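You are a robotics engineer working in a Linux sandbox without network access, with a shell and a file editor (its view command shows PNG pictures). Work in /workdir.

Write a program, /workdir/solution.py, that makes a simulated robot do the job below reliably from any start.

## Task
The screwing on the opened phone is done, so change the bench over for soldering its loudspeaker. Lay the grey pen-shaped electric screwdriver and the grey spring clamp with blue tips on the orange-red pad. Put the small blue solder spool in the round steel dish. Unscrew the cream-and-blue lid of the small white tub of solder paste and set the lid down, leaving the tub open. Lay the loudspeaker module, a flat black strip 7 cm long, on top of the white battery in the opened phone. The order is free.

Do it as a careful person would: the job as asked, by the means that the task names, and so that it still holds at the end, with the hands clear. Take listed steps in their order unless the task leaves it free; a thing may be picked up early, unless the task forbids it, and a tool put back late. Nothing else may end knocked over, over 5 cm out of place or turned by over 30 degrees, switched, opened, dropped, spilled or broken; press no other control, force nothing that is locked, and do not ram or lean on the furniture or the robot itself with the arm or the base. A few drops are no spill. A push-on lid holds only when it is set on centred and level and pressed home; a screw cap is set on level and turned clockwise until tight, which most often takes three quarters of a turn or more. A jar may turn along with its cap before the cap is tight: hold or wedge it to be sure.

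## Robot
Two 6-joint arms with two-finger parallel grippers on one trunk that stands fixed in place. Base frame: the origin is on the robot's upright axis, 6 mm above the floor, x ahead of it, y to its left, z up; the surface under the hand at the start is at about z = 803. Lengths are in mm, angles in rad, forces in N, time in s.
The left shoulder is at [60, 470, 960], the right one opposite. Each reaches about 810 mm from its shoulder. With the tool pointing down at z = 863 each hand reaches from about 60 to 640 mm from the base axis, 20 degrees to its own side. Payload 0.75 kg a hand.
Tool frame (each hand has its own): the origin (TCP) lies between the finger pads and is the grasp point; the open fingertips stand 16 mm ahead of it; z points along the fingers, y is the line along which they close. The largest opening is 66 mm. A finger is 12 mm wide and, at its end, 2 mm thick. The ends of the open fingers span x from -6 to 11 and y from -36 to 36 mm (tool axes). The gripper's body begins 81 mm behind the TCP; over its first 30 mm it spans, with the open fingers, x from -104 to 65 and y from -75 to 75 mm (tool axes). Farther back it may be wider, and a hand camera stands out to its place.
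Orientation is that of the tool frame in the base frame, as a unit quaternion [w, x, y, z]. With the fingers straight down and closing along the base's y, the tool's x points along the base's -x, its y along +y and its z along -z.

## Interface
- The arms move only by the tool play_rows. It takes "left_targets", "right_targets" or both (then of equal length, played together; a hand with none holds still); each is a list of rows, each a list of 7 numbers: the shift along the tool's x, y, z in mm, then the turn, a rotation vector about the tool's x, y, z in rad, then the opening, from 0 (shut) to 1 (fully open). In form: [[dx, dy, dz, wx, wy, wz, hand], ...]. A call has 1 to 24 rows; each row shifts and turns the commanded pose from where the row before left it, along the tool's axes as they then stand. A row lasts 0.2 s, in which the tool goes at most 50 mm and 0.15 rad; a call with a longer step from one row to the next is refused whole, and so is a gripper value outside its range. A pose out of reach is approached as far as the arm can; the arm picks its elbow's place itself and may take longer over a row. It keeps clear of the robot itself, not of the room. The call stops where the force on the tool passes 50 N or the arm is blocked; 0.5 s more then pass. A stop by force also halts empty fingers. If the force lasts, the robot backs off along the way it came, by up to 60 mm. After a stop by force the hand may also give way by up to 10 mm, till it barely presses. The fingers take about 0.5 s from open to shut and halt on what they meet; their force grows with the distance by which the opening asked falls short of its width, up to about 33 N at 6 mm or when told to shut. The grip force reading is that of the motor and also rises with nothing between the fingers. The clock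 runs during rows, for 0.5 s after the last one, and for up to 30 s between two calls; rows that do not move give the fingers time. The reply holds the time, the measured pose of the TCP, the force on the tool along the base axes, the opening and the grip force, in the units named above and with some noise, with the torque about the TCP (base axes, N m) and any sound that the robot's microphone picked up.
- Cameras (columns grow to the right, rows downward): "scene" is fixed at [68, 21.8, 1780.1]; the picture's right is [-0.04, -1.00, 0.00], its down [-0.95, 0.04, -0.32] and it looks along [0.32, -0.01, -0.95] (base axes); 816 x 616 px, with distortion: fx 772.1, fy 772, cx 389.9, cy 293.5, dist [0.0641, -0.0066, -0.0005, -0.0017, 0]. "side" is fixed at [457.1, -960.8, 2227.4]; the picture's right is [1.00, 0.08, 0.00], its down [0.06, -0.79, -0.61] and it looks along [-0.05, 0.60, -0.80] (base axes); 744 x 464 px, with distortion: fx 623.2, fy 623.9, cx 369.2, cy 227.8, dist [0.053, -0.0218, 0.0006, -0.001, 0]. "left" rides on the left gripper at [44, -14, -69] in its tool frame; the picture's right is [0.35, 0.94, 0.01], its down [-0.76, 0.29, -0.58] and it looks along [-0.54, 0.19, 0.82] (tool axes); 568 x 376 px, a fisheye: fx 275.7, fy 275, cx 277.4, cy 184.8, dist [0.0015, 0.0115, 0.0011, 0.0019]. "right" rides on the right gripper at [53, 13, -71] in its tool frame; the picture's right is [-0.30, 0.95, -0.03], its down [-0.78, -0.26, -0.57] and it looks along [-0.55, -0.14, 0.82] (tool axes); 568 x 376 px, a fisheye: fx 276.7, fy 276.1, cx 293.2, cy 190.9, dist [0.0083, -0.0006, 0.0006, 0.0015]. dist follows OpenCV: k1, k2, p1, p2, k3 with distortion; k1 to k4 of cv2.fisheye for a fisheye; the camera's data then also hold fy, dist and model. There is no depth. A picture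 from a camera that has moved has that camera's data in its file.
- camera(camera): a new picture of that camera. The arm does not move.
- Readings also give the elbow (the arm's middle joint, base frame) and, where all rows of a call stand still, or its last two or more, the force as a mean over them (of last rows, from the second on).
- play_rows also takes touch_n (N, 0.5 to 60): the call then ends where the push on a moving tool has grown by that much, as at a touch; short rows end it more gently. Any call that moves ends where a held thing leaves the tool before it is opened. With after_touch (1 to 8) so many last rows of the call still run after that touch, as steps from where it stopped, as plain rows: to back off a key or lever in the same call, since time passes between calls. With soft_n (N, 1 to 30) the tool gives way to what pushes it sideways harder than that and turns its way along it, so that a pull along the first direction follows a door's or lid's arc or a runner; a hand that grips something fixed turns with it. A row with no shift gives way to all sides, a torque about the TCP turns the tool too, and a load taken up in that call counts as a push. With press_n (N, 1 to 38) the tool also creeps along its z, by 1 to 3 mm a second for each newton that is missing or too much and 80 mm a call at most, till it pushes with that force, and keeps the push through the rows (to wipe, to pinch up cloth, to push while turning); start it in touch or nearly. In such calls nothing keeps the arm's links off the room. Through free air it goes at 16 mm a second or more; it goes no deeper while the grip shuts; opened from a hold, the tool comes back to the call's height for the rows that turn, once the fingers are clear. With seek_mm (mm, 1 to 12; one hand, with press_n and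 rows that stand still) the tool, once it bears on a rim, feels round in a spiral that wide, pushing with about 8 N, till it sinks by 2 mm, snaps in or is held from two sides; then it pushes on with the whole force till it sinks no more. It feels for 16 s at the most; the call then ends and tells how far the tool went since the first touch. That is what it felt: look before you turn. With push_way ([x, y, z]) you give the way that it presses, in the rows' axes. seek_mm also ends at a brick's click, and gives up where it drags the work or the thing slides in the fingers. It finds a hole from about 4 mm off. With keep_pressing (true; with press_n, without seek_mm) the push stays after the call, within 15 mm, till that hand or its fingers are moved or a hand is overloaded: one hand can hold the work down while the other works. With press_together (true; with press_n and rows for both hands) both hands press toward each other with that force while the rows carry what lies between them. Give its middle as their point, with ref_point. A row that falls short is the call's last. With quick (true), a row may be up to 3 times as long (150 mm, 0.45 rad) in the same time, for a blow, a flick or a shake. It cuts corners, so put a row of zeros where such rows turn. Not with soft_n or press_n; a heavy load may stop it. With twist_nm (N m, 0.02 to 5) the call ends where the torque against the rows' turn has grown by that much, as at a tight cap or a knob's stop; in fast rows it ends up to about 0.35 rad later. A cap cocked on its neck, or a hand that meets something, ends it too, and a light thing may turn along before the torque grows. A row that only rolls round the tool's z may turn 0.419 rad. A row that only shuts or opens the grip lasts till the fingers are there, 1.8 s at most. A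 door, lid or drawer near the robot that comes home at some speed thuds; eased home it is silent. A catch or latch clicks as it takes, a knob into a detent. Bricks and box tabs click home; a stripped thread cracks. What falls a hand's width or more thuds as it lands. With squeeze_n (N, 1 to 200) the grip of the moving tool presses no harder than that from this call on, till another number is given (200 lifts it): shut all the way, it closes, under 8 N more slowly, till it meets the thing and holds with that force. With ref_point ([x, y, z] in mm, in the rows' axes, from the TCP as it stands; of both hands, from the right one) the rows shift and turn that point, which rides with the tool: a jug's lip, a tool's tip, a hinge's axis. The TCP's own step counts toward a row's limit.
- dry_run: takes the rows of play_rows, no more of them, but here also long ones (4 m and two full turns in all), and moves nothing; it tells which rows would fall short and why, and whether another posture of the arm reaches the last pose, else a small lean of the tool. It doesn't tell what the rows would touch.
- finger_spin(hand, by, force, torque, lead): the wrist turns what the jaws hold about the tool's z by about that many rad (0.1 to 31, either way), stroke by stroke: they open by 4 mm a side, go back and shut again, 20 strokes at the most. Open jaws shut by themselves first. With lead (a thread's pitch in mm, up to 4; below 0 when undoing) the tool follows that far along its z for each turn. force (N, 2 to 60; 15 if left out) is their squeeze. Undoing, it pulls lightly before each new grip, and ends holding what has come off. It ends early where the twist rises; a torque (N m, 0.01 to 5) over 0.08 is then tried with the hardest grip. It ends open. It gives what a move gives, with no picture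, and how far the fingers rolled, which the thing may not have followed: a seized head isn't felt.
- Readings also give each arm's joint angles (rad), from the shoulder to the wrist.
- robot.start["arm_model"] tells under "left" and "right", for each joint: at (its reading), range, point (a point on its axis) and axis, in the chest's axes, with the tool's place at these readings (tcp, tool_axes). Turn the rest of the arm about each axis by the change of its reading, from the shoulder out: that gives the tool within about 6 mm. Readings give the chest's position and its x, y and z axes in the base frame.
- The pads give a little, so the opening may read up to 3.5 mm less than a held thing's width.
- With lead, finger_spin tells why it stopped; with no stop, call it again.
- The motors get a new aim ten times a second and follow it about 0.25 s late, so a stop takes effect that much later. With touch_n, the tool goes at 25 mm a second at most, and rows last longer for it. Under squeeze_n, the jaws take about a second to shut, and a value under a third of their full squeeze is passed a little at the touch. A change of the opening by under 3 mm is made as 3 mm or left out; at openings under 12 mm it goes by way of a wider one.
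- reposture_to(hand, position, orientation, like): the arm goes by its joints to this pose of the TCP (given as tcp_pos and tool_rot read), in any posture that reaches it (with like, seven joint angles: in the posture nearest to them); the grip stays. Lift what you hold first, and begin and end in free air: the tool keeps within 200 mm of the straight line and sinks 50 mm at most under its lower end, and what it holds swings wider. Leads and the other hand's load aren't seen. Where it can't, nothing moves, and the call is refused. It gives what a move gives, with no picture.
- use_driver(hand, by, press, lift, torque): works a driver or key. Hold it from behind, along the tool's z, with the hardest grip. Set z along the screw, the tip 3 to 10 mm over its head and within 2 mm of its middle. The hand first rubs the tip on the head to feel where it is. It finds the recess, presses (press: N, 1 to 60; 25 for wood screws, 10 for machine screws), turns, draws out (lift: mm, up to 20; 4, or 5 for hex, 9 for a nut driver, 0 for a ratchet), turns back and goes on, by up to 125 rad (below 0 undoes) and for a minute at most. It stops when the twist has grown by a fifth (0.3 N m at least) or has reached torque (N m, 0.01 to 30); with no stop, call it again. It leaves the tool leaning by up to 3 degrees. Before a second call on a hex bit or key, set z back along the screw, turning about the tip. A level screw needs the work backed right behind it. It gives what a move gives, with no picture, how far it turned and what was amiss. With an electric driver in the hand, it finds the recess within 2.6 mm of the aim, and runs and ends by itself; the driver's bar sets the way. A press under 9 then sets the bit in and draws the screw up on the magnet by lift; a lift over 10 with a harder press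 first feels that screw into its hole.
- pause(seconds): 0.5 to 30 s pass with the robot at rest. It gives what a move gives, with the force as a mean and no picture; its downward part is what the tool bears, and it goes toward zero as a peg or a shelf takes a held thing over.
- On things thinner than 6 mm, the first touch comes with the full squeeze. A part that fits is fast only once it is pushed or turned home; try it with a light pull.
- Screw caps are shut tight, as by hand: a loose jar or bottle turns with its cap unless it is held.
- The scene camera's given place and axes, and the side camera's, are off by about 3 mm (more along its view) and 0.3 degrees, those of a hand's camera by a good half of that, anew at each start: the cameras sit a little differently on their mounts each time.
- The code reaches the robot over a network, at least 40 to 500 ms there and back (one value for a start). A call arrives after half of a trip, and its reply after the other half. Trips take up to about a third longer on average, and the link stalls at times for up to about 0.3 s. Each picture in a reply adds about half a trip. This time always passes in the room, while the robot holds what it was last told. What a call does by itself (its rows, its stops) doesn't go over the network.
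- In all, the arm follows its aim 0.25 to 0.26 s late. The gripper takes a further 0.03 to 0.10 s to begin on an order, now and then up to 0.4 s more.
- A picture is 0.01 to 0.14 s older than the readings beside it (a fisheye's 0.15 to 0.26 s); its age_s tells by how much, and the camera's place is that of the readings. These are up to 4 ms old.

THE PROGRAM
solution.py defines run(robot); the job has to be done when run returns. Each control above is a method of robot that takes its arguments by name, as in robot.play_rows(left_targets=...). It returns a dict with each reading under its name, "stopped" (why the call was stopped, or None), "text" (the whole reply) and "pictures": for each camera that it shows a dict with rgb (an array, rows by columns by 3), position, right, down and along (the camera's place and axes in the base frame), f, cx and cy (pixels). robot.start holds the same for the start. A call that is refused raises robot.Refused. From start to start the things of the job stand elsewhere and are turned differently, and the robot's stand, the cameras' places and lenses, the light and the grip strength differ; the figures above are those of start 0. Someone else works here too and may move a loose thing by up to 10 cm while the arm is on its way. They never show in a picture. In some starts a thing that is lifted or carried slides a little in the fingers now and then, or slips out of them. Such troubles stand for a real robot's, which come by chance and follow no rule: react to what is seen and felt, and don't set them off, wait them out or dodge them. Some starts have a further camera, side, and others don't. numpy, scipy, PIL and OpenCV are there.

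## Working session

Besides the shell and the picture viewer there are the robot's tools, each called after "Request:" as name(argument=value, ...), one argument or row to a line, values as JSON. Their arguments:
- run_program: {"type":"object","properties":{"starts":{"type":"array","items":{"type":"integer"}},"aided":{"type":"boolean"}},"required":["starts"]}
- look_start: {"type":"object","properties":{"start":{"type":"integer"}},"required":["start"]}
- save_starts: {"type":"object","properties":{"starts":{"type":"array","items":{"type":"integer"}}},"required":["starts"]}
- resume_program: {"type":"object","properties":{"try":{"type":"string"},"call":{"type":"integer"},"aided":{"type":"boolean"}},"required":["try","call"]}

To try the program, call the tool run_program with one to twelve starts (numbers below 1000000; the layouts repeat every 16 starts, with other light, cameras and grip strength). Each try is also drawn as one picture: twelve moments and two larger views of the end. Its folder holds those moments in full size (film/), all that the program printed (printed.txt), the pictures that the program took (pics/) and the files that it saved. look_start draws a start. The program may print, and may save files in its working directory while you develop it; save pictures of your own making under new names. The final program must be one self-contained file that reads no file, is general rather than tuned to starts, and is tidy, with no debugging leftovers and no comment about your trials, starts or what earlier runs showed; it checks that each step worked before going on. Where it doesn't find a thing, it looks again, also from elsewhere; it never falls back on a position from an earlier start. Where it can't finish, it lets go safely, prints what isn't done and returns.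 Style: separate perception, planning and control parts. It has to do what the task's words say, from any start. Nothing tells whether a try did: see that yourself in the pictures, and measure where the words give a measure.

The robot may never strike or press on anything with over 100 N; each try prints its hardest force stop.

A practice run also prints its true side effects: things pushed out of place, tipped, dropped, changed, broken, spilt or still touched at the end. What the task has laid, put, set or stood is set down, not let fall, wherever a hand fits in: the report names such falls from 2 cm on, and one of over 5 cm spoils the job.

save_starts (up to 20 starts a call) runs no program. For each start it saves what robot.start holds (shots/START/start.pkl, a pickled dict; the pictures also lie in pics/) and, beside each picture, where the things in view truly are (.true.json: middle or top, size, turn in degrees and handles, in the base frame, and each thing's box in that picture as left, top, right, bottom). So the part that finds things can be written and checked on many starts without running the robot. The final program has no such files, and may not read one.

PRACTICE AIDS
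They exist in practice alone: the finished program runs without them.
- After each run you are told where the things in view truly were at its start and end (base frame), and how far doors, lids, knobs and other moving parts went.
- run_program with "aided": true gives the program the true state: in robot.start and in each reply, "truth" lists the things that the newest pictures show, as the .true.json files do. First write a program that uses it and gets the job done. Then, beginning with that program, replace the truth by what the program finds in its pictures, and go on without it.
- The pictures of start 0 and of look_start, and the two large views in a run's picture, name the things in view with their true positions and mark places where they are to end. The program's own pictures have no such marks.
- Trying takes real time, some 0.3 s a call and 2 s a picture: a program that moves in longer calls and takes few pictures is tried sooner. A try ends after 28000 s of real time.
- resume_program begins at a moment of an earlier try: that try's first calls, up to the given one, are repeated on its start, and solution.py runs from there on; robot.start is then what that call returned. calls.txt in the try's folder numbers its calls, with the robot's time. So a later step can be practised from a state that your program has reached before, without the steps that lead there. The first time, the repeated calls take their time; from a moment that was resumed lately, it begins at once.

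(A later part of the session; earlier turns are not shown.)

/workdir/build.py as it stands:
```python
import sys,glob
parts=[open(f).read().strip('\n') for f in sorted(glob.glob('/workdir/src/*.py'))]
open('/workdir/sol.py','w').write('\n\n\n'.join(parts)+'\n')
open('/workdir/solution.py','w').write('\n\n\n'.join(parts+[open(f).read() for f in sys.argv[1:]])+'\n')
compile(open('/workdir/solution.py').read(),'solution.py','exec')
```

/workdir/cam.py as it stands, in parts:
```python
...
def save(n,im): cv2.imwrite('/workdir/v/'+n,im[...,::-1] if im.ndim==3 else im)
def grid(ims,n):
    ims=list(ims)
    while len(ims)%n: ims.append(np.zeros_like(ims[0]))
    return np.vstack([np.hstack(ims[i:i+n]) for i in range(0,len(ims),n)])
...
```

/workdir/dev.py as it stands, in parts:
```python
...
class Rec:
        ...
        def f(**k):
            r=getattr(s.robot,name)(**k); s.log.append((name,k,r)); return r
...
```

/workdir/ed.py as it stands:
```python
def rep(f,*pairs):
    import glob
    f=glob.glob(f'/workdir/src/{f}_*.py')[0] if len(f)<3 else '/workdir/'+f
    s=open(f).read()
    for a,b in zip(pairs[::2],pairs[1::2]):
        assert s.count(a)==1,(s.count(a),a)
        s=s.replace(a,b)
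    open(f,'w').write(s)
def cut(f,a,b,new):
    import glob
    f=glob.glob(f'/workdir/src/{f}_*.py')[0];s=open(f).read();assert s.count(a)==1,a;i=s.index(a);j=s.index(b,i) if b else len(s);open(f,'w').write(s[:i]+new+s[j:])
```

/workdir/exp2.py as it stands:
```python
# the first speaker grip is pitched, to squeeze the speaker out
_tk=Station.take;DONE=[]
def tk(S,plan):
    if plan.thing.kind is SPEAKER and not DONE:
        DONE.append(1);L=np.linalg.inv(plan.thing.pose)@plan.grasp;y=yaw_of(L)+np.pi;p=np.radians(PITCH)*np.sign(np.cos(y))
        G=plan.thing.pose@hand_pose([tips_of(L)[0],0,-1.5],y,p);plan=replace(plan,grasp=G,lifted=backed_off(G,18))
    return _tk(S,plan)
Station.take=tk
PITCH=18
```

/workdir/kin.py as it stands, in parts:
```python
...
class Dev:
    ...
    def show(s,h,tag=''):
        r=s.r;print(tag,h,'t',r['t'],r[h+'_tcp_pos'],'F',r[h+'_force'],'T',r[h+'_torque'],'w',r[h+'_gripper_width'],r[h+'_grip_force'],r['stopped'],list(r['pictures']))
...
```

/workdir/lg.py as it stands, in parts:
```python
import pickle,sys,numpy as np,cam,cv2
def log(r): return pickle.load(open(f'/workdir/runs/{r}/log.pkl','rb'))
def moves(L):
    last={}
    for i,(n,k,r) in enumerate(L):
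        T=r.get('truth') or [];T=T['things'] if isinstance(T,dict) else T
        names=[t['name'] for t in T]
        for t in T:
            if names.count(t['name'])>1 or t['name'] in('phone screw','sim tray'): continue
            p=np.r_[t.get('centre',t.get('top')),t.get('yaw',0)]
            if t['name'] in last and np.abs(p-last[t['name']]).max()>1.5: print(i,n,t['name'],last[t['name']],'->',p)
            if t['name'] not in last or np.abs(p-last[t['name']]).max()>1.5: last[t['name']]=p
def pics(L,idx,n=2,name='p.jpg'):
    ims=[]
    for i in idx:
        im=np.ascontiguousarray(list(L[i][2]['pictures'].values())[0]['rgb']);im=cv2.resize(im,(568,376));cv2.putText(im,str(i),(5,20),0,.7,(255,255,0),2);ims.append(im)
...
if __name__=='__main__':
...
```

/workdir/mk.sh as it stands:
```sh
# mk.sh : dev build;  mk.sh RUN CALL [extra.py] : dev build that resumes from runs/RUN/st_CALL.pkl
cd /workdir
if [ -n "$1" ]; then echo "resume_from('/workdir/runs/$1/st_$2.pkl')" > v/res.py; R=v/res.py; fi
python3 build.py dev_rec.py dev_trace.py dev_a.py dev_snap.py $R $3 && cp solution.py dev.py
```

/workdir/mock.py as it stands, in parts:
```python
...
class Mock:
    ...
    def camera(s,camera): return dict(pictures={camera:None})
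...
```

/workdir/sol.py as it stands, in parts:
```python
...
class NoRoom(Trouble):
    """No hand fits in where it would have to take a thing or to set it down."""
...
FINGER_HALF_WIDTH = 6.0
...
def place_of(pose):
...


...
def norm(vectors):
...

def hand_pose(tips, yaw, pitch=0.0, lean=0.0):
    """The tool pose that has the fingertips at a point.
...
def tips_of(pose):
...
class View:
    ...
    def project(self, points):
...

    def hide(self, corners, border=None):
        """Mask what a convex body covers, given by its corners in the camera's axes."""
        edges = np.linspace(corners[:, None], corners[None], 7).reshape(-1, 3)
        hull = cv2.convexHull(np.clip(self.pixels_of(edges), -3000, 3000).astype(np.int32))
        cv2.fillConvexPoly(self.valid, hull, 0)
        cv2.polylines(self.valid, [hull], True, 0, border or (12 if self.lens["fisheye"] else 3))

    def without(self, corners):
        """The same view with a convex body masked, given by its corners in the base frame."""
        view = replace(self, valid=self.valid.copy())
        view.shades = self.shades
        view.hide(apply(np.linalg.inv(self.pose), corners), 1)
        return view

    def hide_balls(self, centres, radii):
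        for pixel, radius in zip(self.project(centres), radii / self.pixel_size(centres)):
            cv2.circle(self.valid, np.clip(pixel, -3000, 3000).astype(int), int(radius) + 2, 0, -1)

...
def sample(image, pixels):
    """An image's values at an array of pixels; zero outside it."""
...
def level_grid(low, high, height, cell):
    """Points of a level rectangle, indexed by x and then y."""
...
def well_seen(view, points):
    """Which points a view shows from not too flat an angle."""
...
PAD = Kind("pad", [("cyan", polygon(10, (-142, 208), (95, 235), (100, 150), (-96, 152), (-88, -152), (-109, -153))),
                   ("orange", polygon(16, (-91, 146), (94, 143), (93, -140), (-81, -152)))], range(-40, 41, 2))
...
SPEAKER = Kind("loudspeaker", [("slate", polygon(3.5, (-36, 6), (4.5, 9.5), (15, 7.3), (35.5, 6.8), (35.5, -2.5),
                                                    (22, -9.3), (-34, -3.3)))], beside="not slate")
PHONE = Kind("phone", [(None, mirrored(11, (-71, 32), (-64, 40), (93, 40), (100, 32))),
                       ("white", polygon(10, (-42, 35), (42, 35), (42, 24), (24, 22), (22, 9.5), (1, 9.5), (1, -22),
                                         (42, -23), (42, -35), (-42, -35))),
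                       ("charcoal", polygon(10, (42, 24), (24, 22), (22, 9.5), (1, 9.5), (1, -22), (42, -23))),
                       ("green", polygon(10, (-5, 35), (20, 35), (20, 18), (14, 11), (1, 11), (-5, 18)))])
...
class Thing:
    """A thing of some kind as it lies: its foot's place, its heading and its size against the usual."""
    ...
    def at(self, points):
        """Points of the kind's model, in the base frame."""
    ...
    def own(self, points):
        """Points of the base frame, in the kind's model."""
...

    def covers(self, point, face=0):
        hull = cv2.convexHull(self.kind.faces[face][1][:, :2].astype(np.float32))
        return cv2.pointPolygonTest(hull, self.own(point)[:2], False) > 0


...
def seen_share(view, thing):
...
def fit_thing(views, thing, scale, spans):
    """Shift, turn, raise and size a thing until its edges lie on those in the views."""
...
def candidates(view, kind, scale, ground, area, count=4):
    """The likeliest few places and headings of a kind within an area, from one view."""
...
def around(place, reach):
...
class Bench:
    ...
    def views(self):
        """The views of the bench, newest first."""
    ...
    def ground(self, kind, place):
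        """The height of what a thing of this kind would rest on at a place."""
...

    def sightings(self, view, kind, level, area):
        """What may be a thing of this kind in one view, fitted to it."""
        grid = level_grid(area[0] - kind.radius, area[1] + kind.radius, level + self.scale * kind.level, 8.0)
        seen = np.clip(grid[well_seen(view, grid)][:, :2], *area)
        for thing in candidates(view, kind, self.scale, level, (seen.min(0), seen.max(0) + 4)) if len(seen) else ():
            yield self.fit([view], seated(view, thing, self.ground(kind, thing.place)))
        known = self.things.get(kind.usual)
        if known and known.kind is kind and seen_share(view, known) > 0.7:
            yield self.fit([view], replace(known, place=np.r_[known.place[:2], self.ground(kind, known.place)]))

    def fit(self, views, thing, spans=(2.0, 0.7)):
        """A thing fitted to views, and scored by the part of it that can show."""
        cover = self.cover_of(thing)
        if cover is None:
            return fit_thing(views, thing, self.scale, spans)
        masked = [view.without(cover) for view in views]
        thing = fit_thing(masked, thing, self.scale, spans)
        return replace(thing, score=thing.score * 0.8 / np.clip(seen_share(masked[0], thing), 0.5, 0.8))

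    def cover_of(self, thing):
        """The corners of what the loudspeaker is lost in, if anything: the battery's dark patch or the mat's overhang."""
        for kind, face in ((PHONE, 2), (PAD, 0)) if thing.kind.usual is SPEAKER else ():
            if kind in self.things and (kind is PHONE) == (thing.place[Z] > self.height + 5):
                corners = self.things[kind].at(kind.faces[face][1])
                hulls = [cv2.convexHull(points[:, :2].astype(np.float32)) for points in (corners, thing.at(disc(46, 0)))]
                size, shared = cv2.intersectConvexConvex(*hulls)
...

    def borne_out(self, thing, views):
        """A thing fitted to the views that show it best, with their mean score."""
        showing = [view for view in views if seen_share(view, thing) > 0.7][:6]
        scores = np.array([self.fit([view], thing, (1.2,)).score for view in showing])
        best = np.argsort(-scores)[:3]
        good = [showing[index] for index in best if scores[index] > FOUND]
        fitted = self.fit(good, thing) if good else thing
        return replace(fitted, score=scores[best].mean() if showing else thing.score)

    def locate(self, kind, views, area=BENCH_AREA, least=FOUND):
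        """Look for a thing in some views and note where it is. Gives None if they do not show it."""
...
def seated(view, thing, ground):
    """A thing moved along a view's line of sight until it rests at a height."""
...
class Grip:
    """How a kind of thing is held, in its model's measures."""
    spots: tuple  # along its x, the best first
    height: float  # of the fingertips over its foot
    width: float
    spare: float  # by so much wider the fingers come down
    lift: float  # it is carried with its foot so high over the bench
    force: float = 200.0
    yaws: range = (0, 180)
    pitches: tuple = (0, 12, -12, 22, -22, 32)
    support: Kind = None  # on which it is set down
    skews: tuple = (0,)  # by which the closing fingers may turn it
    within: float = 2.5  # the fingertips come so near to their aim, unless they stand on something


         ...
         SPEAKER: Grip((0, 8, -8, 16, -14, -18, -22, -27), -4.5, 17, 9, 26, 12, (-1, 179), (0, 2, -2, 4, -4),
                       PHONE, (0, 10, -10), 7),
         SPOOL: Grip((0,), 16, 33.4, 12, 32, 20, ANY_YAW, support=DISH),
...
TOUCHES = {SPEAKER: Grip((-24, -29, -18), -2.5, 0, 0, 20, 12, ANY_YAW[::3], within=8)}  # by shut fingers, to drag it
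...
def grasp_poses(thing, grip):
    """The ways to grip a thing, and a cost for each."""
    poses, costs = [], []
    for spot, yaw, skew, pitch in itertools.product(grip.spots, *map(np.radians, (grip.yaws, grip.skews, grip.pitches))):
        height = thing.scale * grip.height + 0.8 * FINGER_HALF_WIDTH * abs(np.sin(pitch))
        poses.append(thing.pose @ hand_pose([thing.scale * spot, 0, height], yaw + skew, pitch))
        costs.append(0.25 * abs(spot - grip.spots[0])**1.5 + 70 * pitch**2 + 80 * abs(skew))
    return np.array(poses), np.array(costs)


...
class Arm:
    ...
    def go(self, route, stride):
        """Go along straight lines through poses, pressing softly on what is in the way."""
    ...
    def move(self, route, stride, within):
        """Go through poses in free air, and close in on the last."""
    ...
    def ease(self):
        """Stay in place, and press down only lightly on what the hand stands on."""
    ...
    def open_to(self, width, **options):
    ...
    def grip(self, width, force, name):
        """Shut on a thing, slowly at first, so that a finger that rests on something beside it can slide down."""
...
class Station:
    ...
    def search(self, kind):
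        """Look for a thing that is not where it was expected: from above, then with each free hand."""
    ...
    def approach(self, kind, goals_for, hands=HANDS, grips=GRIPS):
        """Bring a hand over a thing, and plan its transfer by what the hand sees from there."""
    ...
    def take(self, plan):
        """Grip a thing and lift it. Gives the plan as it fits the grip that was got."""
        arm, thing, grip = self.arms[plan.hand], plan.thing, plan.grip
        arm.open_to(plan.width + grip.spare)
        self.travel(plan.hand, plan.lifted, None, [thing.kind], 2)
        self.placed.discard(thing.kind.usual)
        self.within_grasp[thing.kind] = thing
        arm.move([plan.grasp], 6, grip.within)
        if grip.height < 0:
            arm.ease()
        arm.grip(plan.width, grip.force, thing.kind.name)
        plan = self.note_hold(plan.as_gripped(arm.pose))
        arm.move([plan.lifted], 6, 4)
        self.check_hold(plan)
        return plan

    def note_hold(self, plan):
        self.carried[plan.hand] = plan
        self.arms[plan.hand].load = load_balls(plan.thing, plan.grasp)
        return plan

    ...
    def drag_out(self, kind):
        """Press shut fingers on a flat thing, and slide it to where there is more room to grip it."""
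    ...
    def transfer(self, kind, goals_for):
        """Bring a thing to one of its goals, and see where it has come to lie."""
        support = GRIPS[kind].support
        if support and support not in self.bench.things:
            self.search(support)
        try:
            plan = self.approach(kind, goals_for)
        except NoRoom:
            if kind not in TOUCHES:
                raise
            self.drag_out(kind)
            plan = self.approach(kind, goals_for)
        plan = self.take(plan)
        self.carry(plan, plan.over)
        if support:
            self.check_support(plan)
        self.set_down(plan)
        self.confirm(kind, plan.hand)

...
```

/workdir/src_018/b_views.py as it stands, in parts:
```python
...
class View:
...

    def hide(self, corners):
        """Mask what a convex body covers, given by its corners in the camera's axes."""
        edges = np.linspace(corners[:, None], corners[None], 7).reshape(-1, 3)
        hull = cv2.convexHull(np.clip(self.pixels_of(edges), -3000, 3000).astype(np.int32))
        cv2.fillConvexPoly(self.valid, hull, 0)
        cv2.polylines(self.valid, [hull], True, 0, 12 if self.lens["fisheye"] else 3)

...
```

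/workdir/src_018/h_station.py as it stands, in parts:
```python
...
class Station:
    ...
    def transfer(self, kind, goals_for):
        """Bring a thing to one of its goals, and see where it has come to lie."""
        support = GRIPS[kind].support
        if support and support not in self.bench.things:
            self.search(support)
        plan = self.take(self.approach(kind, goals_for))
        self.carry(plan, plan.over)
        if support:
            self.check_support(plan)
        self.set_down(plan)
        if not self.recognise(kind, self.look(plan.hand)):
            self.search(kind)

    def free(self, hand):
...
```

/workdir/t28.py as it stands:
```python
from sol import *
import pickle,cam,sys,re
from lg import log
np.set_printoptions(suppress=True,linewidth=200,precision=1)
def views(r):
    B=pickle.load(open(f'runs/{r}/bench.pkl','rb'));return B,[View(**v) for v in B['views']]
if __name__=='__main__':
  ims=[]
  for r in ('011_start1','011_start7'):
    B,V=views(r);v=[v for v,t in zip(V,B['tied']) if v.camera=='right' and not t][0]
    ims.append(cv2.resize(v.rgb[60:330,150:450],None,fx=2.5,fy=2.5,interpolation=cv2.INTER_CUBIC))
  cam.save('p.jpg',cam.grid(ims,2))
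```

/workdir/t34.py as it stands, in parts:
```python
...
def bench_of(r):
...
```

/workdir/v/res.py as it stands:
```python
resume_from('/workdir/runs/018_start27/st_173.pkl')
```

Request:
resume_program(
  try="018_start27",
  call=173,
  aided=true,
)

```text
start 27: the program ran to its end; ended at 652 s after 109 calls; force stops 0; side effects: none; picture: runs/019_start27/film.png
truly, at the start (base frame, mm): electric screwdriver middle [431.0, -121.0, 726.0], turned -82.0 degrees; heat pad middle [550.0, -54.0, 732.0], turned -89.0 degrees; solder spool middle [358.0, 78.0, 731.0], turned 5.0 degrees; parts dish top [370.0, 249.0, 720.0], turned -101.0 degrees; solder paste tub middle [374.0, 150.0, 726.0], turned -89.0 degrees; loudspeaker module middle [399.0, 40.0, 720.0], turned 1.0 degrees; phone battery middle [376.0, -43.0, 725.0], turned -85.0 degrees; spring clamp middle [369.0, -248.0, 724.0], turned -4.0 degrees; red test probe middle [426.0, 35.0, 917.0], turned 114.0 degrees; microscope head middle [465.0, 44.0, 1031.0], slid to -0.0 (shut -19.0, open 19.0); tub lid middle [374.0, 150.0, 736.0], turned -70.0 degrees; focus knob middle [540.0, 81.0, 1031.0], turned to -0.0 degrees (shut -150.0, open 150.0); wire offcut middle [423.0, 182.0, 719.0], turned -141.0 degrees; flat screwdriver middle [478.0, 251.0, 741.0], turned -86.0 degrees; plastic washer middle [425.0, 133.0, 719.0], turned -77.0 degrees; hex bolt middle [456.0, 150.0, 723.0], turned -81.0 degrees
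truly, at the end (base frame, mm): electric screwdriver middle [548.0, -65.0, 741.0], turned -140.0 degrees; heat pad middle [550.0, -54.0, 732.0], turned -89.0 degrees; solder spool middle [367.0, 257.0, 735.0], turned 18.0 degrees; parts dish top [369.0, 250.0, 720.0], turned -101.0 degrees; solder paste tub middle [378.0, 146.0, 726.0], turned -90.0 degrees; loudspeaker module middle [412.0, 36.0, 720.0], turned 5.0 degrees; phone battery middle [376.0, -43.0, 725.0], turned -85.0 degrees; spring clamp middle [567.0, -102.0, 739.0], turned -131.0 degrees; spray trigger middle [371.0, -433.0, 727.0], turned to -0.0 degrees (shut 0.0, open 22.0); alcohol sprayer middle [384.0, -393.0, 731.0], turned 4.0 degrees; long driver bit middle [347.0, -381.0, 719.0], turned -62.0 degrees; cotton bud middle [363.0, -374.0, 720.0], turned -71.0 degrees; pliers arm middle [476.0, -482.0, 722.0], turned to 0.0 degrees (shut 0.0, open 28.0); orange pliers middle [471.0, -473.0, 721.0], turned -4.0 degrees; 9 V battery middle [506.0, -556.0, 741.0], turned -112.0 degrees; white cable middle [466.0, -365.0, 723.0]
truly, parts that move: microscope head slides from -19 (shut) to 19 (open) mm: -0 at the start, -0 to -0 on the way, -0 at the end; focus knob turns from -150 (shut) to 150 (open) degrees: -0 at the start, -0 to -0 on the way, -0 at the end; loosen button slides from 0 (shut) to 1 (open) mm: -0 at the start, -0 to -0 on the way, -0 at the end; tighten button slides from 0 (shut) to 1 (open) mm: -0 at the start, -0 to -0 on the way, -0 at the end; clamp arm turns from 0 (shut) to 26 (open) degrees: -0 at the start, -0 to -0 on the way, -0 at the end; spray trigger turns from 0 (shut) to 22 (open) degrees: -0 at the start, -0 to -0 on the way, -0 at the end; pliers arm turns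 from 0 (shut) to 28 (open) degrees: 0 at the start, 0 to 0 on the way, 0 at the end; sprung jaw slides from 0 (shut) to 14 (open) mm: -0 at the start, -0 to -0 on the way, -0 at the end
Trying to lay the loudspeaker on the battery: the left hand missed the loudspeaker.
Trying to lay the loudspeaker on the battery: the left hand missed the loudspeaker.
Trying to lay the loudspeaker on the battery: the left hand missed the loudspeaker.
Trying to lay the loudspeaker on the battery: the left hand missed the loudspeaker.
Trying to lay the loudspeaker on the battery: the left hand missed the loudspeaker.
Trying to lay the loudspeaker on the battery: the left hand missed the loudspeaker.
Not done: lay the loudspeaker on the battery.
```

```bash
cd /workdir && python3 lg.py 019_start27 | tail -22; grep -n "approach\|TROUBLE\|locate\|grip" runs/019_start27/trace.txt | cut -c1-170 | head -50
```

```text
10 play_rows loudspeaker module [399.  40. 720.   1.] -> [412.  36. 720.   5.]
5:4  locate loudspeaker ['l'] (array([401.6,  43. , 719.1]), 0, 0.914, 0.82) 0.4s
6:4 approach loudspeaker left cost 148 [-24.7   0.   -3.8] yaw -1 pitch 4 goal [377.6 -40.6 728.7]
11:10 TROUBLE the left hand missed the loudspeaker
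17:17  locate loudspeaker ['l'] (array([413.5,  39. , 719.1]), 5, 0.908, 0.83) 0.3s
21:20  locate loudspeaker ['l'] (array([414.1,  39. , 719.2]), 5, 0.913, 0.79) 0.5s
22:20 approach loudspeaker left cost 291 [-24.7  -0.   -3.8] yaw 9 pitch 4 goal [377.6 -40.6 728.7]
31:30 TROUBLE the left hand missed the loudspeaker
38:37  locate loudspeaker ['l'] (array([414. ,  39. , 719.3]), 5, 0.915, 0.79) 0.4s
39:37 approach loudspeaker left cost 287 [-24.7  -0.   -3.8] yaw 9 pitch 4 goal [377.6 -40.6 728.7]
48:47 TROUBLE the left hand missed the loudspeaker
54:54  locate microscope ['s'] (array([411.5,  46.5, 718.9]), 1, 0.88, 0.84) 0.5s
55:54  locate pad ['s'] (array([550.5, -46.8, 718.9]), 1, 0.891, 0.51) 0.4s
57:54  locate phone ['s'] (array([377.1, -40.1, 719.1]), 275, 0.886, 0.79) 0.4s
58:54  locate dish ['s'] (array([369. , 250.1, 719. ]), -4, 0.99, 0.62) 0.2s
59:54  locate spool ['s'] (array([371.4, 249.7, 720.8]), 7, 0.914, 0.67) 0.2s
60:54  locate screwdriver ['s'] (array([550.2, -61.3, 733.2]), -139, 0.885, 0.6) 0.4s
61:54  locate clamp ['s'] (array([563. , -99.6, 733.4]), 230, 0.988, 0.52) 0.7s
62:54  locate loudspeaker ['s'] (array([413.2,  38.6, 719. ]), 5, 0.889, 0.63) 0.4s
63:54  locate lid ['s'] (array([448.2, 292.3, 719.1]), 155, 0.899, 0.83) 0.5s
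64:54  locate open tub ['s'] (array([377.7, 147.4, 718.9]), 13, 0.94, 0.81) 0.2s
69:58  locate loudspeaker ['l'] (array([413.9,  39. , 719. ]), 5, 0.918, 0.8) 0.5s
70:58 approach loudspeaker left cost 301 [-24.8   0.   -3.8] yaw 9 pitch 4 goal [377.6 -40.6 728.7]
79:68 TROUBLE the left hand missed the loudspeaker
86:75  locate loudspeaker ['l'] (array([413.9,  38.9, 718.7]), 365, 0.914, 0.8) 0.5s
87:75 approach loudspeaker left cost 310 [-24.7  -0.   -3.8] yaw 9 pitch 4 goal [377.6 -40.6 728.7]
96:85 TROUBLE the left hand missed the loudspeaker
103:92  locate loudspeaker ['l'] (array([414. ,  38.9, 718.6]), 364, 0.919, 0.82) 0.5s
104:92 approach loudspeaker left cost 317 [-24.8  -0.   -3.8] yaw 9 pitch 4 goal [377.6 -40.6 728.7]
113:102 TROUBLE the left hand missed the loudspeaker
119:109  locate microscope ['s'] (array([411.3,  46.5, 718.9]), 1, 0.88, 0.83) 0.5s
120:109  locate pad ['s'] (array([550.5, -46.5, 718.9]), 1, 0.891, 0.51) 0.4s
122:109  locate phone ['s'] (array([377.1, -40.1, 719. ]), 275, 0.885, 0.78) 0.4s
123:109  locate dish ['s'] (array([369. , 250. , 718.9]), 5, 0.99, 0.62) 0.2s
124:109  locate spool ['s'] (array([371.4, 249.6, 720.7]), 10, 0.913, 0.75) 0.1s
125:109  locate screwdriver ['s'] (array([550. , -61.2, 733.2]), -139, 0.885, 0.6) 0.4s
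126:109  locate clamp ['s'] (array([562.8, -99.5, 733.2]), 230, 0.985, 0.53) 0.7s
127:109  locate loudspeaker ['s'] (array([412.5,  39.1, 718.9]), 6, 0.896, 0.63) 0.5s
128:109  locate lid ['s'] (array([448.2, 292.1, 719. ]), 155, 0.901, 0.83) 0.5s
129:109  locate open tub ['s'] (array([377.8, 147.3, 718.9]), 11, 0.94, 0.8) 0.2s
```

```bash
cd /workdir && sed -n 1,37p runs/019_start27/trace.txt | cut -c1-170; python3 lg.py 019_start27 4 20 
```

```text
0 STEP lay the loudspeaker on the battery
2   go l [-0.2  1.1 -0.9]
2  move l 3 [364.4  56.4 765.9] miss [-0.2  1.1 -0.9] 0.4 F [-11.8  16.7   2.8] w 66.1
4  add left [384.] h 718.9 [ 0.1 -0.1 -0.  -0.   0.  -0.3] 2.2s
4  locate loudspeaker ['l'] (array([401.6,  43. , 719.1]), 0, 0.914, 0.82) 0.4s
4 approach loudspeaker left cost 148 [-24.7   0.   -3.8] yaw -1 pitch 4 goal [377.6 -40.6 728.7]
6   go l [ 0.9 -0.9 -0.5]
6  move l 1 [371.9  42.  735.1] miss [ 0.9 -0.9 -0.5] 0.2 F [ 3.2 -4.   4.9] w 23.9
7   go l [-1.4 -1.6  1.1]
7  move l 1 [375.5  41.3 718.7] miss [-1.4 -1.6  1.1] 0.4 F [-13.1  18.5  10.9] w 23.6
10 TROUBLE the left hand missed the loudspeaker
12   go l [ 1.3  0.7 -1.9]
12  move l 1 [362.3  42.2 765. ] miss [ 1.3  0.7 -1.9] 0.3 F [  9.8 -16.9  -7.8] w 9.9
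15   go l [-0.1  0.5 -1.6]
15  move l 1 [361.8  51.8 765.3] miss [-0.1  0.5 -1.6] 0.3 F [-7.2  9.5  3.8] w 66.1
17  add left [530.] h 718.9 [ 0.2 -0.2 -0.1 -0.1 -0.9  0. ] 2.5s
17  locate loudspeaker ['l'] (array([413.5,  39. , 719.1]), 5, 0.908, 0.83) 0.3s
18   go l [-1.2 -0.8 -1.1]
18  move l 1 [371.   46.2 765.9] miss [-1.2 -0.8 -1.1] 0.5 F [-13.3  16.8   2.5] w 66.1
20  add left [606.] h 719.0 [ 0.1  0.   0.   0.1 -0.1 -0. ] 2.5s
20  locate loudspeaker ['l'] (array([414.1,  39. , 719.2]), 5, 0.913, 0.79) 0.5s
20 approach loudspeaker left cost 291 [-24.7  -0.   -3.8] yaw 9 pitch 4 goal [377.6 -40.6 728.7]
22   go l [ 0.1  0.6 -1.3]
22  move l 2 [388.5  37.3 730.6] miss [ 0.1  0.6 -1.3] 0.6 F [-14.7  19.3   4.1] w 23.9
23   go l [ 1.2 -3.1 11.3]
24   go l [ 1.5 -3.7 11.1]
25   go l [ 1.1 -3.1 11.1]
26   go l [ 1.  -3.  11.1]
27   go l [ 1.  -2.8 11. ]
27  move l 1 [390.5  34.1 726.4] miss [ 1.  -2.8 11. ] 2.0 F [ 10.9 -16.3   4.7] w 23.6
30 TROUBLE the left hand missed the loudspeaker
32   go l [-1.3  2.7 -4.5]
33   go l [-0.6  1.   0.4]
33  move l 2 [371.9  45.3 767.4] miss [-0.6  1.   0.4] 0.4 F [ 2.5 -2.4 -6.7] w 9.9
35   go l [ 0.7  0.2 -2.5]
35  move l 1 [369.9  46.3 764.5] miss [ 0.7  0.2 -2.5] 0.3 F [-10.4  15.4   2.9] w 65.7
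37  add left [863.] h 718.9 [ 0.2 -0.1  0.1 -0.   0.  -0. ] 2.9s
```

View /workdir/v/p.jpg

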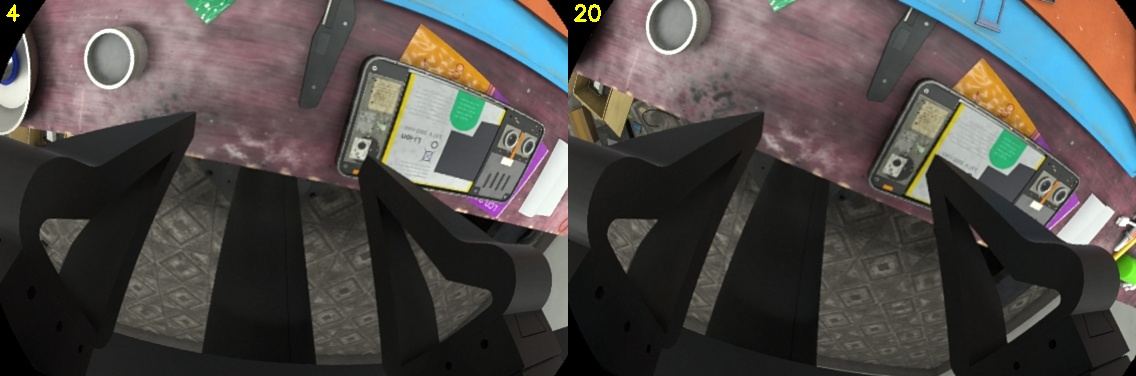

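```bash
cd /workdir && for r in runs/017_* runs/018_*; do echo -n "$(basename $r) "; grep -B3 -E "^[0-9]+  grip .*(screwdriver|clamp|loudspeaker|spool)|missed the" $r/trace.txt | python3 -c "
import sys,re
last=None;o=''
for l in sys.stdin:
    m=re.search(r'miss (\[.*?\])',l)
    if m: last=' '.join(m.group(1)[1:-1].split())
    m=re.search(r'grip .*\'(\w+)\'\) ([\d.]+)',l) or re.search(r'missed the (\w+)()',l)
    if m: o+=f' | {m.group(1)[:4]} {last} w{m.group(2)}'
print(o)"; done
```

```text
017_start20  | spoo -1.1 -0.8 0.4 w30.9 | scre 0.8 -0.7 1.1 w16.1 | clam 0.9 1.5 0.3 w17.4 | loud -1.2 -1.2 0.7 w12.2
017_start21  | spoo 0.6 -0.1 -2.3 w31.0 | scre 0.3 0.1 -0.6 w16.1 | clam -0.7 1.5 -1.2 w18.1 | loud 0.7 -0.5 1.8 w13.5
017_start22  | spoo 0.4 1.1 -0.8 w27.4 | scre -0.2 -0.9 -2.1 w14.0 | clam 0.8 -1.2 -2. w15.4 | loud -0.5 0.4 1.4 w10.6
017_start24  | spoo 0.7 -1.1 0.4 w33.4 | scre -0.3 0.2 1.2 w15.6 | clam -0.3 1.6 -0.4 w18.0 | loud -0.3 -0.8 1.3 w18.7 | loud 0.5 -0.7 0.9 w12.5
017_start25  | spoo 0.6 0.9 0.3 w30.8 | scre 1.4 -0.4 0.3 w14.2 | clam -0.1 0.4 -1.9 w15.4 | loud 0.1 0.8 -0.3 w10.8 | loud 1.9 2.6 1.8 w15.4
017_start27  | spoo -0. 1. -0.8 w31.2 | scre 0.6 -0.1 -0.4 w14.1 | clam -0.5 0.6 -0.9 w17.9 | loud -1.3 -0. 0.3 w11.0
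018_start16  | spoo 0.3 -0. -1.4 w31.1 | scre 0.8 0.3 -0.7 w16.3 | clam 0.5 0.5 -1. w20.0 | loud 0.2 -0.2 3.2 w15.2
018_start18  | spoo 0.5 -0.7 -0. w30.0 | scre -1.7 0.8 -1.7 w14.8 | clam -0.9 0.2 -0.9 w16.8 | loud 0.2 -1.3 2. w11.3
018_start19  | spoo 0.8 -0. -1. w31.4 | scre -0.1 -0.3 -1.1 w16.2 | scre 0.7 0.6 2.1 w15.8 | clam 0.4 2. 0.8 w18.2 | loud 0.2 -0.4 2.6 w15.5
018_start23  | spoo 0.5 0.7 -1.4 w29.9 | scre 1.2 -0.5 0.9 w14.3 | clam 0.3 -0.5 1.6 w16.0 | loud 0. 2.2 2.4 w12.2
018_start26  | spoo -0.6 0.6 -1.4 w32.3 | scre 0. -1.1 -1.3 w15.8 | clam 0.3 -0.5 -0.6 w20.0 | loud -1.2 -0.8 2.1 w14.5
018_start27  | spoo 0. 0.1 -1.4 w31.2 | scre -0.4 -0.3 -1. w14.1 | clam 0.1 0. -1.4 w16.7 | loud -0.9 -1.4 2.3 w
```

```bash
cd /workdir && export OMP_NUM_THREADS=1 OPENBLAS_NUM_THREADS=1 && python3 - <<'E'
from ed import *
rep('f','''    within: float = 2.5  # the fingertips come so near to their aim, unless they stand on something
''','''    sways: tuple = (0,)  # along its y, by which they may come down off its middle
    within: float = 2.5  # the fingertips come so near to their aim, unless they stand on something
''','''PHONE, (0, 10, -10), 7),''','''PHONE, (0, 10, -10), (1.3, 4, -1.4), 7),''',
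'''    for spot, yaw, skew, pitch in itertools.product(grip.spots, *map(np.radians, (grip.yaws, grip.skews, grip.pitches))):
        height = thing.scale * grip.height + 0.8 * FINGER_HALF_WIDTH * abs(np.sin(pitch))
        poses.append(thing.pose @ hand_pose([thing.scale * spot, 0, height], yaw + skew, pitch))
        costs.append(0.25 * abs(spot - grip.spots[0])**1.5 + 70 * pitch**2 + 80 * abs(skew))
''','''    angles = map(np.radians, (grip.yaws, grip.skews, grip.pitches))
    for spot, sway, yaw, skew, pitch in itertools.product(grip.spots, grip.sways, *angles):
        height = thing.scale * grip.height + 0.8 * FINGER_HALF_WIDTH * abs(np.sin(pitch))
        poses.append(thing.pose @ hand_pose([thing.scale * spot, sway, height], yaw + skew, pitch))
        costs.append(0.25 * abs(spot - grip.spots[0])**1.5 + 6 * abs(sway - grip.sways[0])
                     + 70 * pitch**2 + 80 * abs(skew))
''')
rep('h','''        arm.move([plan.grasp], 6, grip.within)
        if grip.height < 0:
            arm.ease()
        arm.grip(''','''        arm.move([plan.grasp], 6, grip.within) if grip.height > 0 else self.touch_down(plan)
        arm.grip(''','''    def note_hold(self, plan):''','''    def touch_down(self, plan):
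        """Lower the open fingers to the ground; again and narrower, if one comes to stand on something."""
        arm = self.arms[plan.hand]
        for spare in plan.grip.spare * np.array([0.5, 0, 0]):
            arm.go([plan.grasp], 6)
            if tips_of(arm.pose)[Z] < plan.thing.place[Z] + 3.5:
                return arm.ease()
            arm.move([plan.lifted], 6, 2)
            arm.open_to(plan.width + spare)
        raise NoRoom(f"the fingers do not get down beside the {plan.thing.kind.name}")

    def note_hold(self, plan):''')
rep('h','''        arm.move([plan.grasp], 6, grip.within) if grip.height > 0 else self.touch_down(plan)
''','''        if grip.height > 0:
            arm.move([plan.grasp], 6, grip.within)
        else:
            self.touch_down(plan)
''','''                return arm.ease()
''','''                arm.ease()
                return
''','''        try:
            plan = self.approach(kind, goals_for)
        except NoRoom:
            if kind not in TOUCHES:
                raise
            self.drag_out(kind)
            plan = self.approach(kind, goals_for)
        plan = self.take(plan)
''','''        try:
            plan = self.take(self.approach(kind, goals_for))
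        except NoRoom:
            if kind not in TOUCHES:
                raise
            self.drag_out(kind)
            plan = self.take(self.approach(kind, goals_for))
''')
rep('f','(1.3, 4, -1.4), 7),','(1.3, 4, -1.4)),')
E
sh mk.sh 018_start27 173 exp2.py && echo ok
```

```text
ok
```

Request:
resume_program(
  try="018_start27",
  call=173,
  aided=true,
)

```text
start 27: the program ran to its end; ended at 728 s after 101 calls; force stops 0; side effects: none; picture: runs/020_start27/film.png
truly, at the start (base frame, mm): electric screwdriver middle [431.0, -121.0, 726.0], turned -82.0 degrees; heat pad middle [550.0, -54.0, 732.0], turned -89.0 degrees; solder spool middle [358.0, 78.0, 731.0], turned 5.0 degrees; parts dish top [370.0, 249.0, 720.0], turned -101.0 degrees; solder paste tub middle [374.0, 150.0, 726.0], turned -89.0 degrees; loudspeaker module middle [399.0, 40.0, 720.0], turned 1.0 degrees; phone battery middle [376.0, -43.0, 725.0], turned -85.0 degrees; spring clamp middle [369.0, -248.0, 724.0], turned -4.0 degrees; red test probe middle [426.0, 35.0, 917.0], turned 114.0 degrees; microscope head middle [465.0, 44.0, 1031.0], slid to -0.0 (shut -19.0, open 19.0); tub lid middle [374.0, 150.0, 736.0], turned -70.0 degrees; focus knob middle [540.0, 81.0, 1031.0], turned to -0.0 degrees (shut -150.0, open 150.0); wire offcut middle [423.0, 182.0, 719.0], turned -141.0 degrees; flat screwdriver middle [478.0, 251.0, 741.0], turned -86.0 degrees; plastic washer middle [425.0, 133.0, 719.0], turned -77.0 degrees; hex bolt middle [456.0, 150.0, 723.0], turned -81.0 degrees
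truly, at the end (base frame, mm): electric screwdriver middle [548.0, -65.0, 741.0], turned -140.0 degrees; heat pad middle [550.0, -54.0, 732.0], turned -89.0 degrees; solder spool middle [367.0, 257.0, 735.0], turned 18.0 degrees; parts dish top [369.0, 250.0, 720.0], turned -101.0 degrees; solder paste tub middle [378.0, 146.0, 726.0], turned -90.0 degrees; loudspeaker module middle [374.0, -45.0, 728.0], turned -75.0 degrees; phone battery middle [375.0, -44.0, 725.0], turned -85.0 degrees; spring clamp middle [567.0, -102.0, 739.0], turned -131.0 degrees; spray trigger middle [371.0, -433.0, 727.0], turned to -0.0 degrees (shut 0.0, open 22.0); alcohol sprayer middle [384.0, -393.0, 731.0], turned 4.0 degrees; long driver bit middle [347.0, -381.0, 719.0], turned -62.0 degrees; cotton bud middle [363.0, -374.0, 720.0], turned -71.0 degrees; pliers arm middle [476.0, -482.0, 722.0], turned to 0.0 degrees (shut 0.0, open 28.0); orange pliers middle [471.0, -473.0, 721.0], turned -4.0 degrees; 9 V battery middle [506.0, -556.0, 741.0], turned -112.0 degrees; white cable middle [466.0, -365.0, 723.0]
truly, parts that move: microscope head slides from -19 (shut) to 19 (open) mm: -0 at the start, -0 to -0 on the way, -0 at the end; focus knob turns from -150 (shut) to 150 (open) degrees: -0 at the start, -0 to -0 on the way, -0 at the end; sprung jaw slides from 0 (shut) to 14 (open) mm: -0 at the start, -0 to -0 on the way, -0 at the end; spray trigger turns from 0 (shut) to 22 (open) degrees: -0 at the start, -0 to -0 on the way, -0 at the end; pliers arm turns from 0 (shut) to 28 (open) degrees: 0 at the start, 0 to 0 on the way, 0 at the end; tweezers leg turns from 0 (shut) to 4 (open) degrees: -0 at the start, -0 to -0 on the way, -0 at the end; loosen button slides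 from 0 (shut) to 1 (open) mm: -0 at the start, -0 to -0 on the way, -0 at the end; clamp arm turns from 0 (shut) to 26 (open) degrees: -0 at the start, -0 to -0 on the way, -0 at the end
Trying to lay the loudspeaker on the battery: the left hand missed the loudspeaker.
Trying to lay the loudspeaker on the battery: the loudspeaker was not found.
The bench is changed over.
```

```bash
cd /workdir && python3 lg.py 020_start27 | tail -22; cut -c1-150 runs/020_start27/trace.txt | grep -v " add \| move " | head -40
```

```text
11 play_rows loudspeaker module [399.  40. 720.   1.] -> [431.  45. 720.  11.]
72 play_rows loudspeaker module [431.  45. 720.  11.] -> [434.  43. 720.  11.]
73 play_rows loudspeaker module [434.  43. 720.  11.] -> [407.  43. 721.  11.]
74 play_rows loudspeaker module [407.  43. 721.  11.] -> [405.  44. 720.  10.]
87 play_rows loudspeaker module [405.  44. 720.  10.] -> [405.  43. 732.  11.]
88 play_rows loudspeaker module [405.  43. 732.  11.] -> [344.  45. 744.  90.]
89 play_rows loudspeaker module [344.  45. 744.  90.] -> [ 297.    6.  750. -151.]
90 play_rows loudspeaker module [ 297.    6.  750. -151.] -> [374. -43. 738. -75.]
93 play_rows loudspeaker module [374. -43. 738. -75.] -> [375. -45. 728. -76.]
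0 STEP lay the loudspeaker on the battery
2   go l [ 0.2  0.3 -0.8]
4  locate loudspeaker ['l'] (array([401.7,  43.1, 719.6]), 0, 0.911, 0.76) 0.3s
4 approach loudspeaker left cost 118 [-16.4   4.   -3.8] yaw 9 pitch 4 goal [377.6 -40.6 728.7]
6   go l [ 0.5 -0.2 -2.8]
7   go l [-0.2  0.2  1.5]
8   go l [-1.5 -1.1  0.9]
11 TROUBLE the left hand missed the loudspeaker
13   go l [ 1.6  0.1 -0.2]
16   go l [-0.7 -1.  -1.7]
18  locate loudspeaker ['l'] None 0.5s
18  locate loudspeaker ['l'] None 0.7s
20   go l [-0.8 -1.  -1.5]
21  locate microscope ['s'] (array([411.4,  46.4, 718.9]), 1, 0.881, 0.82) 0.5s
21  locate pad ['s'] (array([550.7, -46.6, 718.9]), 1, 0.893, 0.5) 0.4s
21  locate loudspeaker ['s'] None 1.0s
22   go l [ 0.4  0.5 -1.3]
24  locate loudspeaker ['l'] None 1.0s
25   go l [-1.4 -0.5 -1.3]
27  locate loudspeaker ['l'] None 0.7s
28   go l [-0.  -0.8 -0.5]
30  locate loudspeaker ['l'] None 1.0s
31   go l [-0.3 -0.8 -1.1]
33  locate loudspeaker ['l'] None 0.6s
35   go l [ 0.   1.  -1.9]
37  locate loudspeaker ['l'] None 0.5s
38   go l [-0.8 -1.5 -0.8]
40   go r [ 1.7 -0.9 -0.8]
42  locate loudspeaker ['r'] None 0.9s
43   go r [ 0.8  0.7 -1.3]
45  locate loudspeaker ['r'] None 0.8s
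46   go r [-1.1 -0.7 -1.2]
48  locate loudspeaker ['r'] None 0.8s
49   go r [ 0.4 -0.4 -1. ]
51  locate loudspeaker ['r'] None 0.4s
53   go r [ 0.3  0.8 -1.1]
55  locate loudspeaker ['r'] None 0.5s
57   go r [ 0.5 -0.4 -3.3]
57  locate loudspeaker ['s', 'l', 'l'] None 13.4s
57 TROUBLE the loudspeaker was not found
```

```bash
cd /workdir && export OMP_NUM_THREADS=1 OPENBLAS_NUM_THREADS=1 && cut -c1-150 runs/020_start27/trace.txt | grep -v " add \| move " | sed -n 41,70p; cat > t40.py <<'E'
from t34 import *
b,V=bench_of('020_start27');b.things.pop(SPEAKER,0);s=Thing(SPEAKER,np.array([433.,48,719]),np.radians(11),b.scale)
ims=[]
for i in range(27,41):
    v=V[i];f=b.fit([v],s)
    print(i,v.camera,round(seen_share(v,s),2),round(seen_share(v.without(b.cover_of(s)),s),2),round(f.score,2),np.round(f.place),np.round(place_of(v.pose)))
    if i in (27,28,29,40):
        v=v.without(b.cover_of(s));g=s.at(level_grid((-35,-60),(35,60),3,.3)[...,[1,0,2]]*[1,-1,1]);px=v.project(g);im=sample(v.rgb,px).copy();m=sample(v.valid,px);im[(cv2.dilate(m,None)>m)]=(255,255,0);ims.append(im)
print(b.ground(SPEAKER,s.place)-b.height)
cam.save('p.jpg',cam.grid(ims,2))
E
python3 t40.py
```

```text
58  locate microscope ['s'] (array([410.9,  45.9, 719.3]), 1, 0.882, 0.83) 0.4s
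58  locate pad ['s'] (array([550.5, -47.4, 719.5]), 1, 0.892, 0.51) 0.4s
58  locate loudspeaker ['s'] None 0.8s
59   go l [-0.2  2.1 -2.3]
61  locate loudspeaker ['l'] None 0.8s
62   go l [-1.4 -1.6 -0.9]
64  locate loudspeaker ['l'] (array([430.9,  47.7, 719.7]), 12, 0.895, 0.65) 0.5s
64 search loudspeaker
67   go l [-0.8 -0.7 -0.4]
69  locate loudspeaker ['l'] (array([432.6,  47.9, 719.5]), 10, 0.913, 0.71) 0.3s
69 approach loudspeaker left cost 49 [-26.5   0.   -0.5] yaw 0 pitch 22 goal [401.4  46.9 719.5]
71   go l [-0.5 -1.   0.4]
72   go l [ 0.  -1.9  3.3]
73   go l [ 3.9 -1.1  3.4]
74   go l [ 1.   1.1 -2.6]
77  locate loudspeaker ['l'] (array([407.1,  46.7, 719.8]), 10, 0.923, 0.8) 0.3s
78   go l [-0.4 -0.7 -1.2]
80  locate loudspeaker ['l'] (array([407.4,  46.8, 720. ]), 9, 0.922, 0.77) 0.4s
80 approach loudspeaker left cost 114 [-16.6   1.3  -3.8] yaw -1 pitch 4 goal [377.6 -40.6 728.7]
82   go l [-0.7 -0.3 -0.5]
83   go l [-1.1 -1.4  2.2]
86  grip (np.float64(15.666883611247833), 12, 'loudspeaker') 12.5 9.5 [390.   43.3 718.5]
87   go l [ 1.1  0.7 -0.9]
87 take 
90   go l [-0.8 -0.1 -1. ]
92  locate phone ['l'] (array([377.1, -40.5, 719.7]), 275, 0.883, 0.42) 0.6s
93   go l [ 0.2 -1.4  2.3]
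95   go l [-0.3 -0.8 -0.4]
96 set_down 
98  locate loudspeaker ['l'] (array([374.5, -39.5, 728.4]), 284, 0.902, 0.73) 0.3s
27 left 0.59 0.42 0.7 [433.  48. 719.] [412.  71. 861.]
28 scene 1.0 0.48 0.51 [432.  48. 719.] [ 123.  -89. 1651.]
29 left 1.0 0.51 0.6 [430.  48. 719.] [224.  21. 945.]
30 left 0.43 0.42 0.65 [431.  49. 719.] [350. -48. 902.]
31 left 0.57 0.07 0.07 [432.  50. 719.] [284. 179. 962.]
32 left 1.0 0.45 0.66 [433.  48. 719.] [350. 262. 911.]
33 left 0.36 0.01 0.0 [436.  48. 719.] [342.  94. 885.]
34 right 1.0 0.5 0.6 [430.  48. 719.] [223.  43. 947.]
35 right 1.0 0.5 0.62 [431.  48. 719.] [329. -40. 903.]
36 right 0.0 0.0 0.0 [436.  48. 719.] [ 291. -156.  962.]
37 right 0.0 0.0 0.0 [436.  48. 719.] [ 356. -154.  901.]
38 right 0.78 0.43 0.52 [433.  48. 719.] [ 521. -177.  911.]
39 scene 1.0 0.48 0.53 [432.  48. 719.] [ 123.  -89. 1651.]
40 left 1.0 0.5 0.61 [430.  48. 719.] [224.  23. 944.]
0.0
```

View /workdir/v/p.jpg

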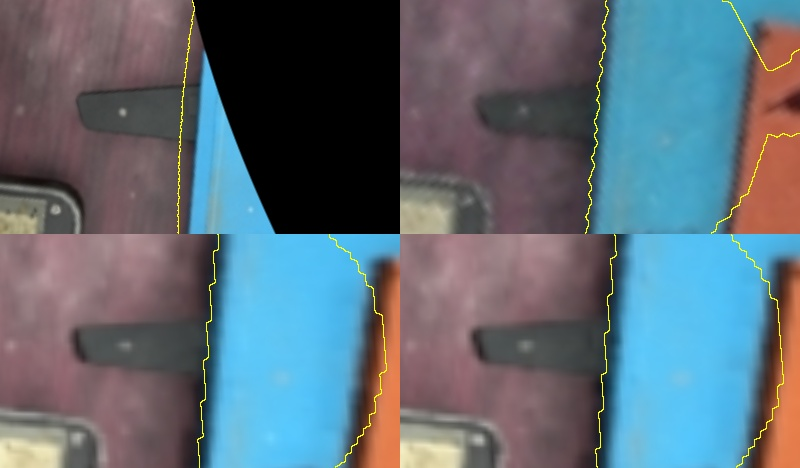

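```bash
cd /workdir && export OMP_NUM_THREADS=1 OPENBLAS_NUM_THREADS=1 && python3 - <<'E'
from ed import *
cut('b','    def without(self, corners):','    def hide_balls','''    def without(self, outline):
        """The same view with a flat polygon masked, given by its corners in the base frame."""
        view = replace(self, valid=self.valid.copy())
        view.shades = self.shades
        ring = np.linspace(outline, np.roll(outline, -1, 0), 30, axis=1).reshape(-1, 3)
        cv2.fillPoly(view.valid, [np.clip(self.project(ring), -3000, 3000).astype(np.int32)], 0)
        return view

''')
rep('b','def hide(self, corners, border=None):','def hide(self, corners):','border or (12 if self.lens["fisheye"] else 3))','12 if self.lens["fisheye"] else 3)')
rep('d','''    def covers(self, point, face=0):
        hull = cv2.convexHull(self.kind.faces[face][1][:, :2].astype(np.float32))
        return cv2.pointPolygonTest(hull, self.own(point)[:2], False) > 0
''','''    def hull(self, face):
        """The outer corners of one of its faces."""
        corners = self.at(self.kind.faces[face][1])
        return corners[cv2.convexHull(corners[:, :2].astype(np.float32), returnPoints=False)[:, 0]]

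    def covers(self, point, face=0):
        return cv2.pointPolygonTest(self.hull(face)[:, :2].astype(np.float32), point[:2], False) > 0
''')
cut('dd','    def sightings(','    def borne_out','''    def sightings(self, view, kind, level, area):
        """What may be a thing of this kind in one view, fitted to it."""
        grid = level_grid(area[0] - kind.radius, area[1] + kind.radius, level + self.scale * kind.level, 8.0)
        seen = np.clip(grid[well_seen(view, grid)][:, :2], *area)
        if len(seen):
            shown = (seen.min(0), seen.max(0) + 4)
            for thing in candidates(self.uncovered(view, kind, level), kind, self.scale, level, shown):
                yield self.fit([view], seated(view, thing, self.ground(kind, thing.place)))
        known = self.things.get(kind.usual)
        if known and known.kind is kind and seen_share(view, known) > 0.7:
            yield self.fit([view], replace(known, place=np.r_[known.place[:2], self.ground(kind, known.place)]))

    def uncovered(self, view, kind, level):
        """A view without what the loudspeaker is lost in: the battery's dark patch, or the mat's overhang."""
        cover, face = (PHONE, 2) if level > self.height + 5 else (PAD, 0)
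        return view.without(self.things[cover].hull(face)) if kind.usual is SPEAKER and cover in self.things else view

    def fit(self, views, thing, spans=(2.0, 0.7)):
        """A thing fitted to views, and scored by the part of it that can show."""
        masked = [self.uncovered(view, thing.kind, thing.place[Z]) for view in views]
        thing = fit_thing(masked, thing, self.scale, spans)
        whole, part = seen_share(views[0], thing), seen_share(masked[0], thing)
        return replace(thing, score=thing.score * 0.8 / np.clip(part, 0.5, 0.8)) if part < whole - 0.05 else thing

''')
E
python3 build.py; cat > t38.py <<'E'
from t34 import *
for r,p,i0,q in (('018_start27',[401,43,720],27,[430,22]),('012_start1',[319,100,778],26,[355,103]),('020_start27',[401,43,720],27,[432,48])):
    b,V=bench_of(r);o=''
    for i,v in list(enumerate(V))[i0:i0+14]:
        b.things.pop(SPEAKER,0);s=b.locate(SPEAKER,[v],around(np.array(p),130),.2)
        o+=f' {i}{v.camera[:2]}:'+(f'{s.score:.2f}'+('' if norm(s.place[:2]-q)<8 else f'!{np.round(s.place[:2]-q)}') if s else '-')
    print(o)
E
python3 t38.py
```

```text
 27le:0.46 28sc:0.29![ 67. 133.] 29sc:0.28![ 67. 133.] 30le:- 31le:- 32le:- 33le:0.71 34le:- 35ri:0.56 36ri:0.27![ -22. -108.] 37ri:0.30![ -23. -111.] 38ri:- 39ri:0.26![ -16. -111.] 40sc:0.28![ 67. 133.]
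 26le:0.44 27sc:0.21![-79. -31.] 28le:0.65 29le:- 30le:0.22![-73. -30.] 31le:- 32le:- 33le:- 34le:0.62 35le:- 36le:0.64 37le:- 38ri:0.54 39ri:0.60
 27le:0.75 28sc:0.26![ 65. 108.] 29le:- 30le:- 31le:- 32le:- 33le:- 34ri:0.60 35ri:0.60 36ri:0.28![ -25. -136.] 37ri:- 38ri:0.30![ -18. -139.] 39sc:0.28![ 66. 108.] 40le:-
```

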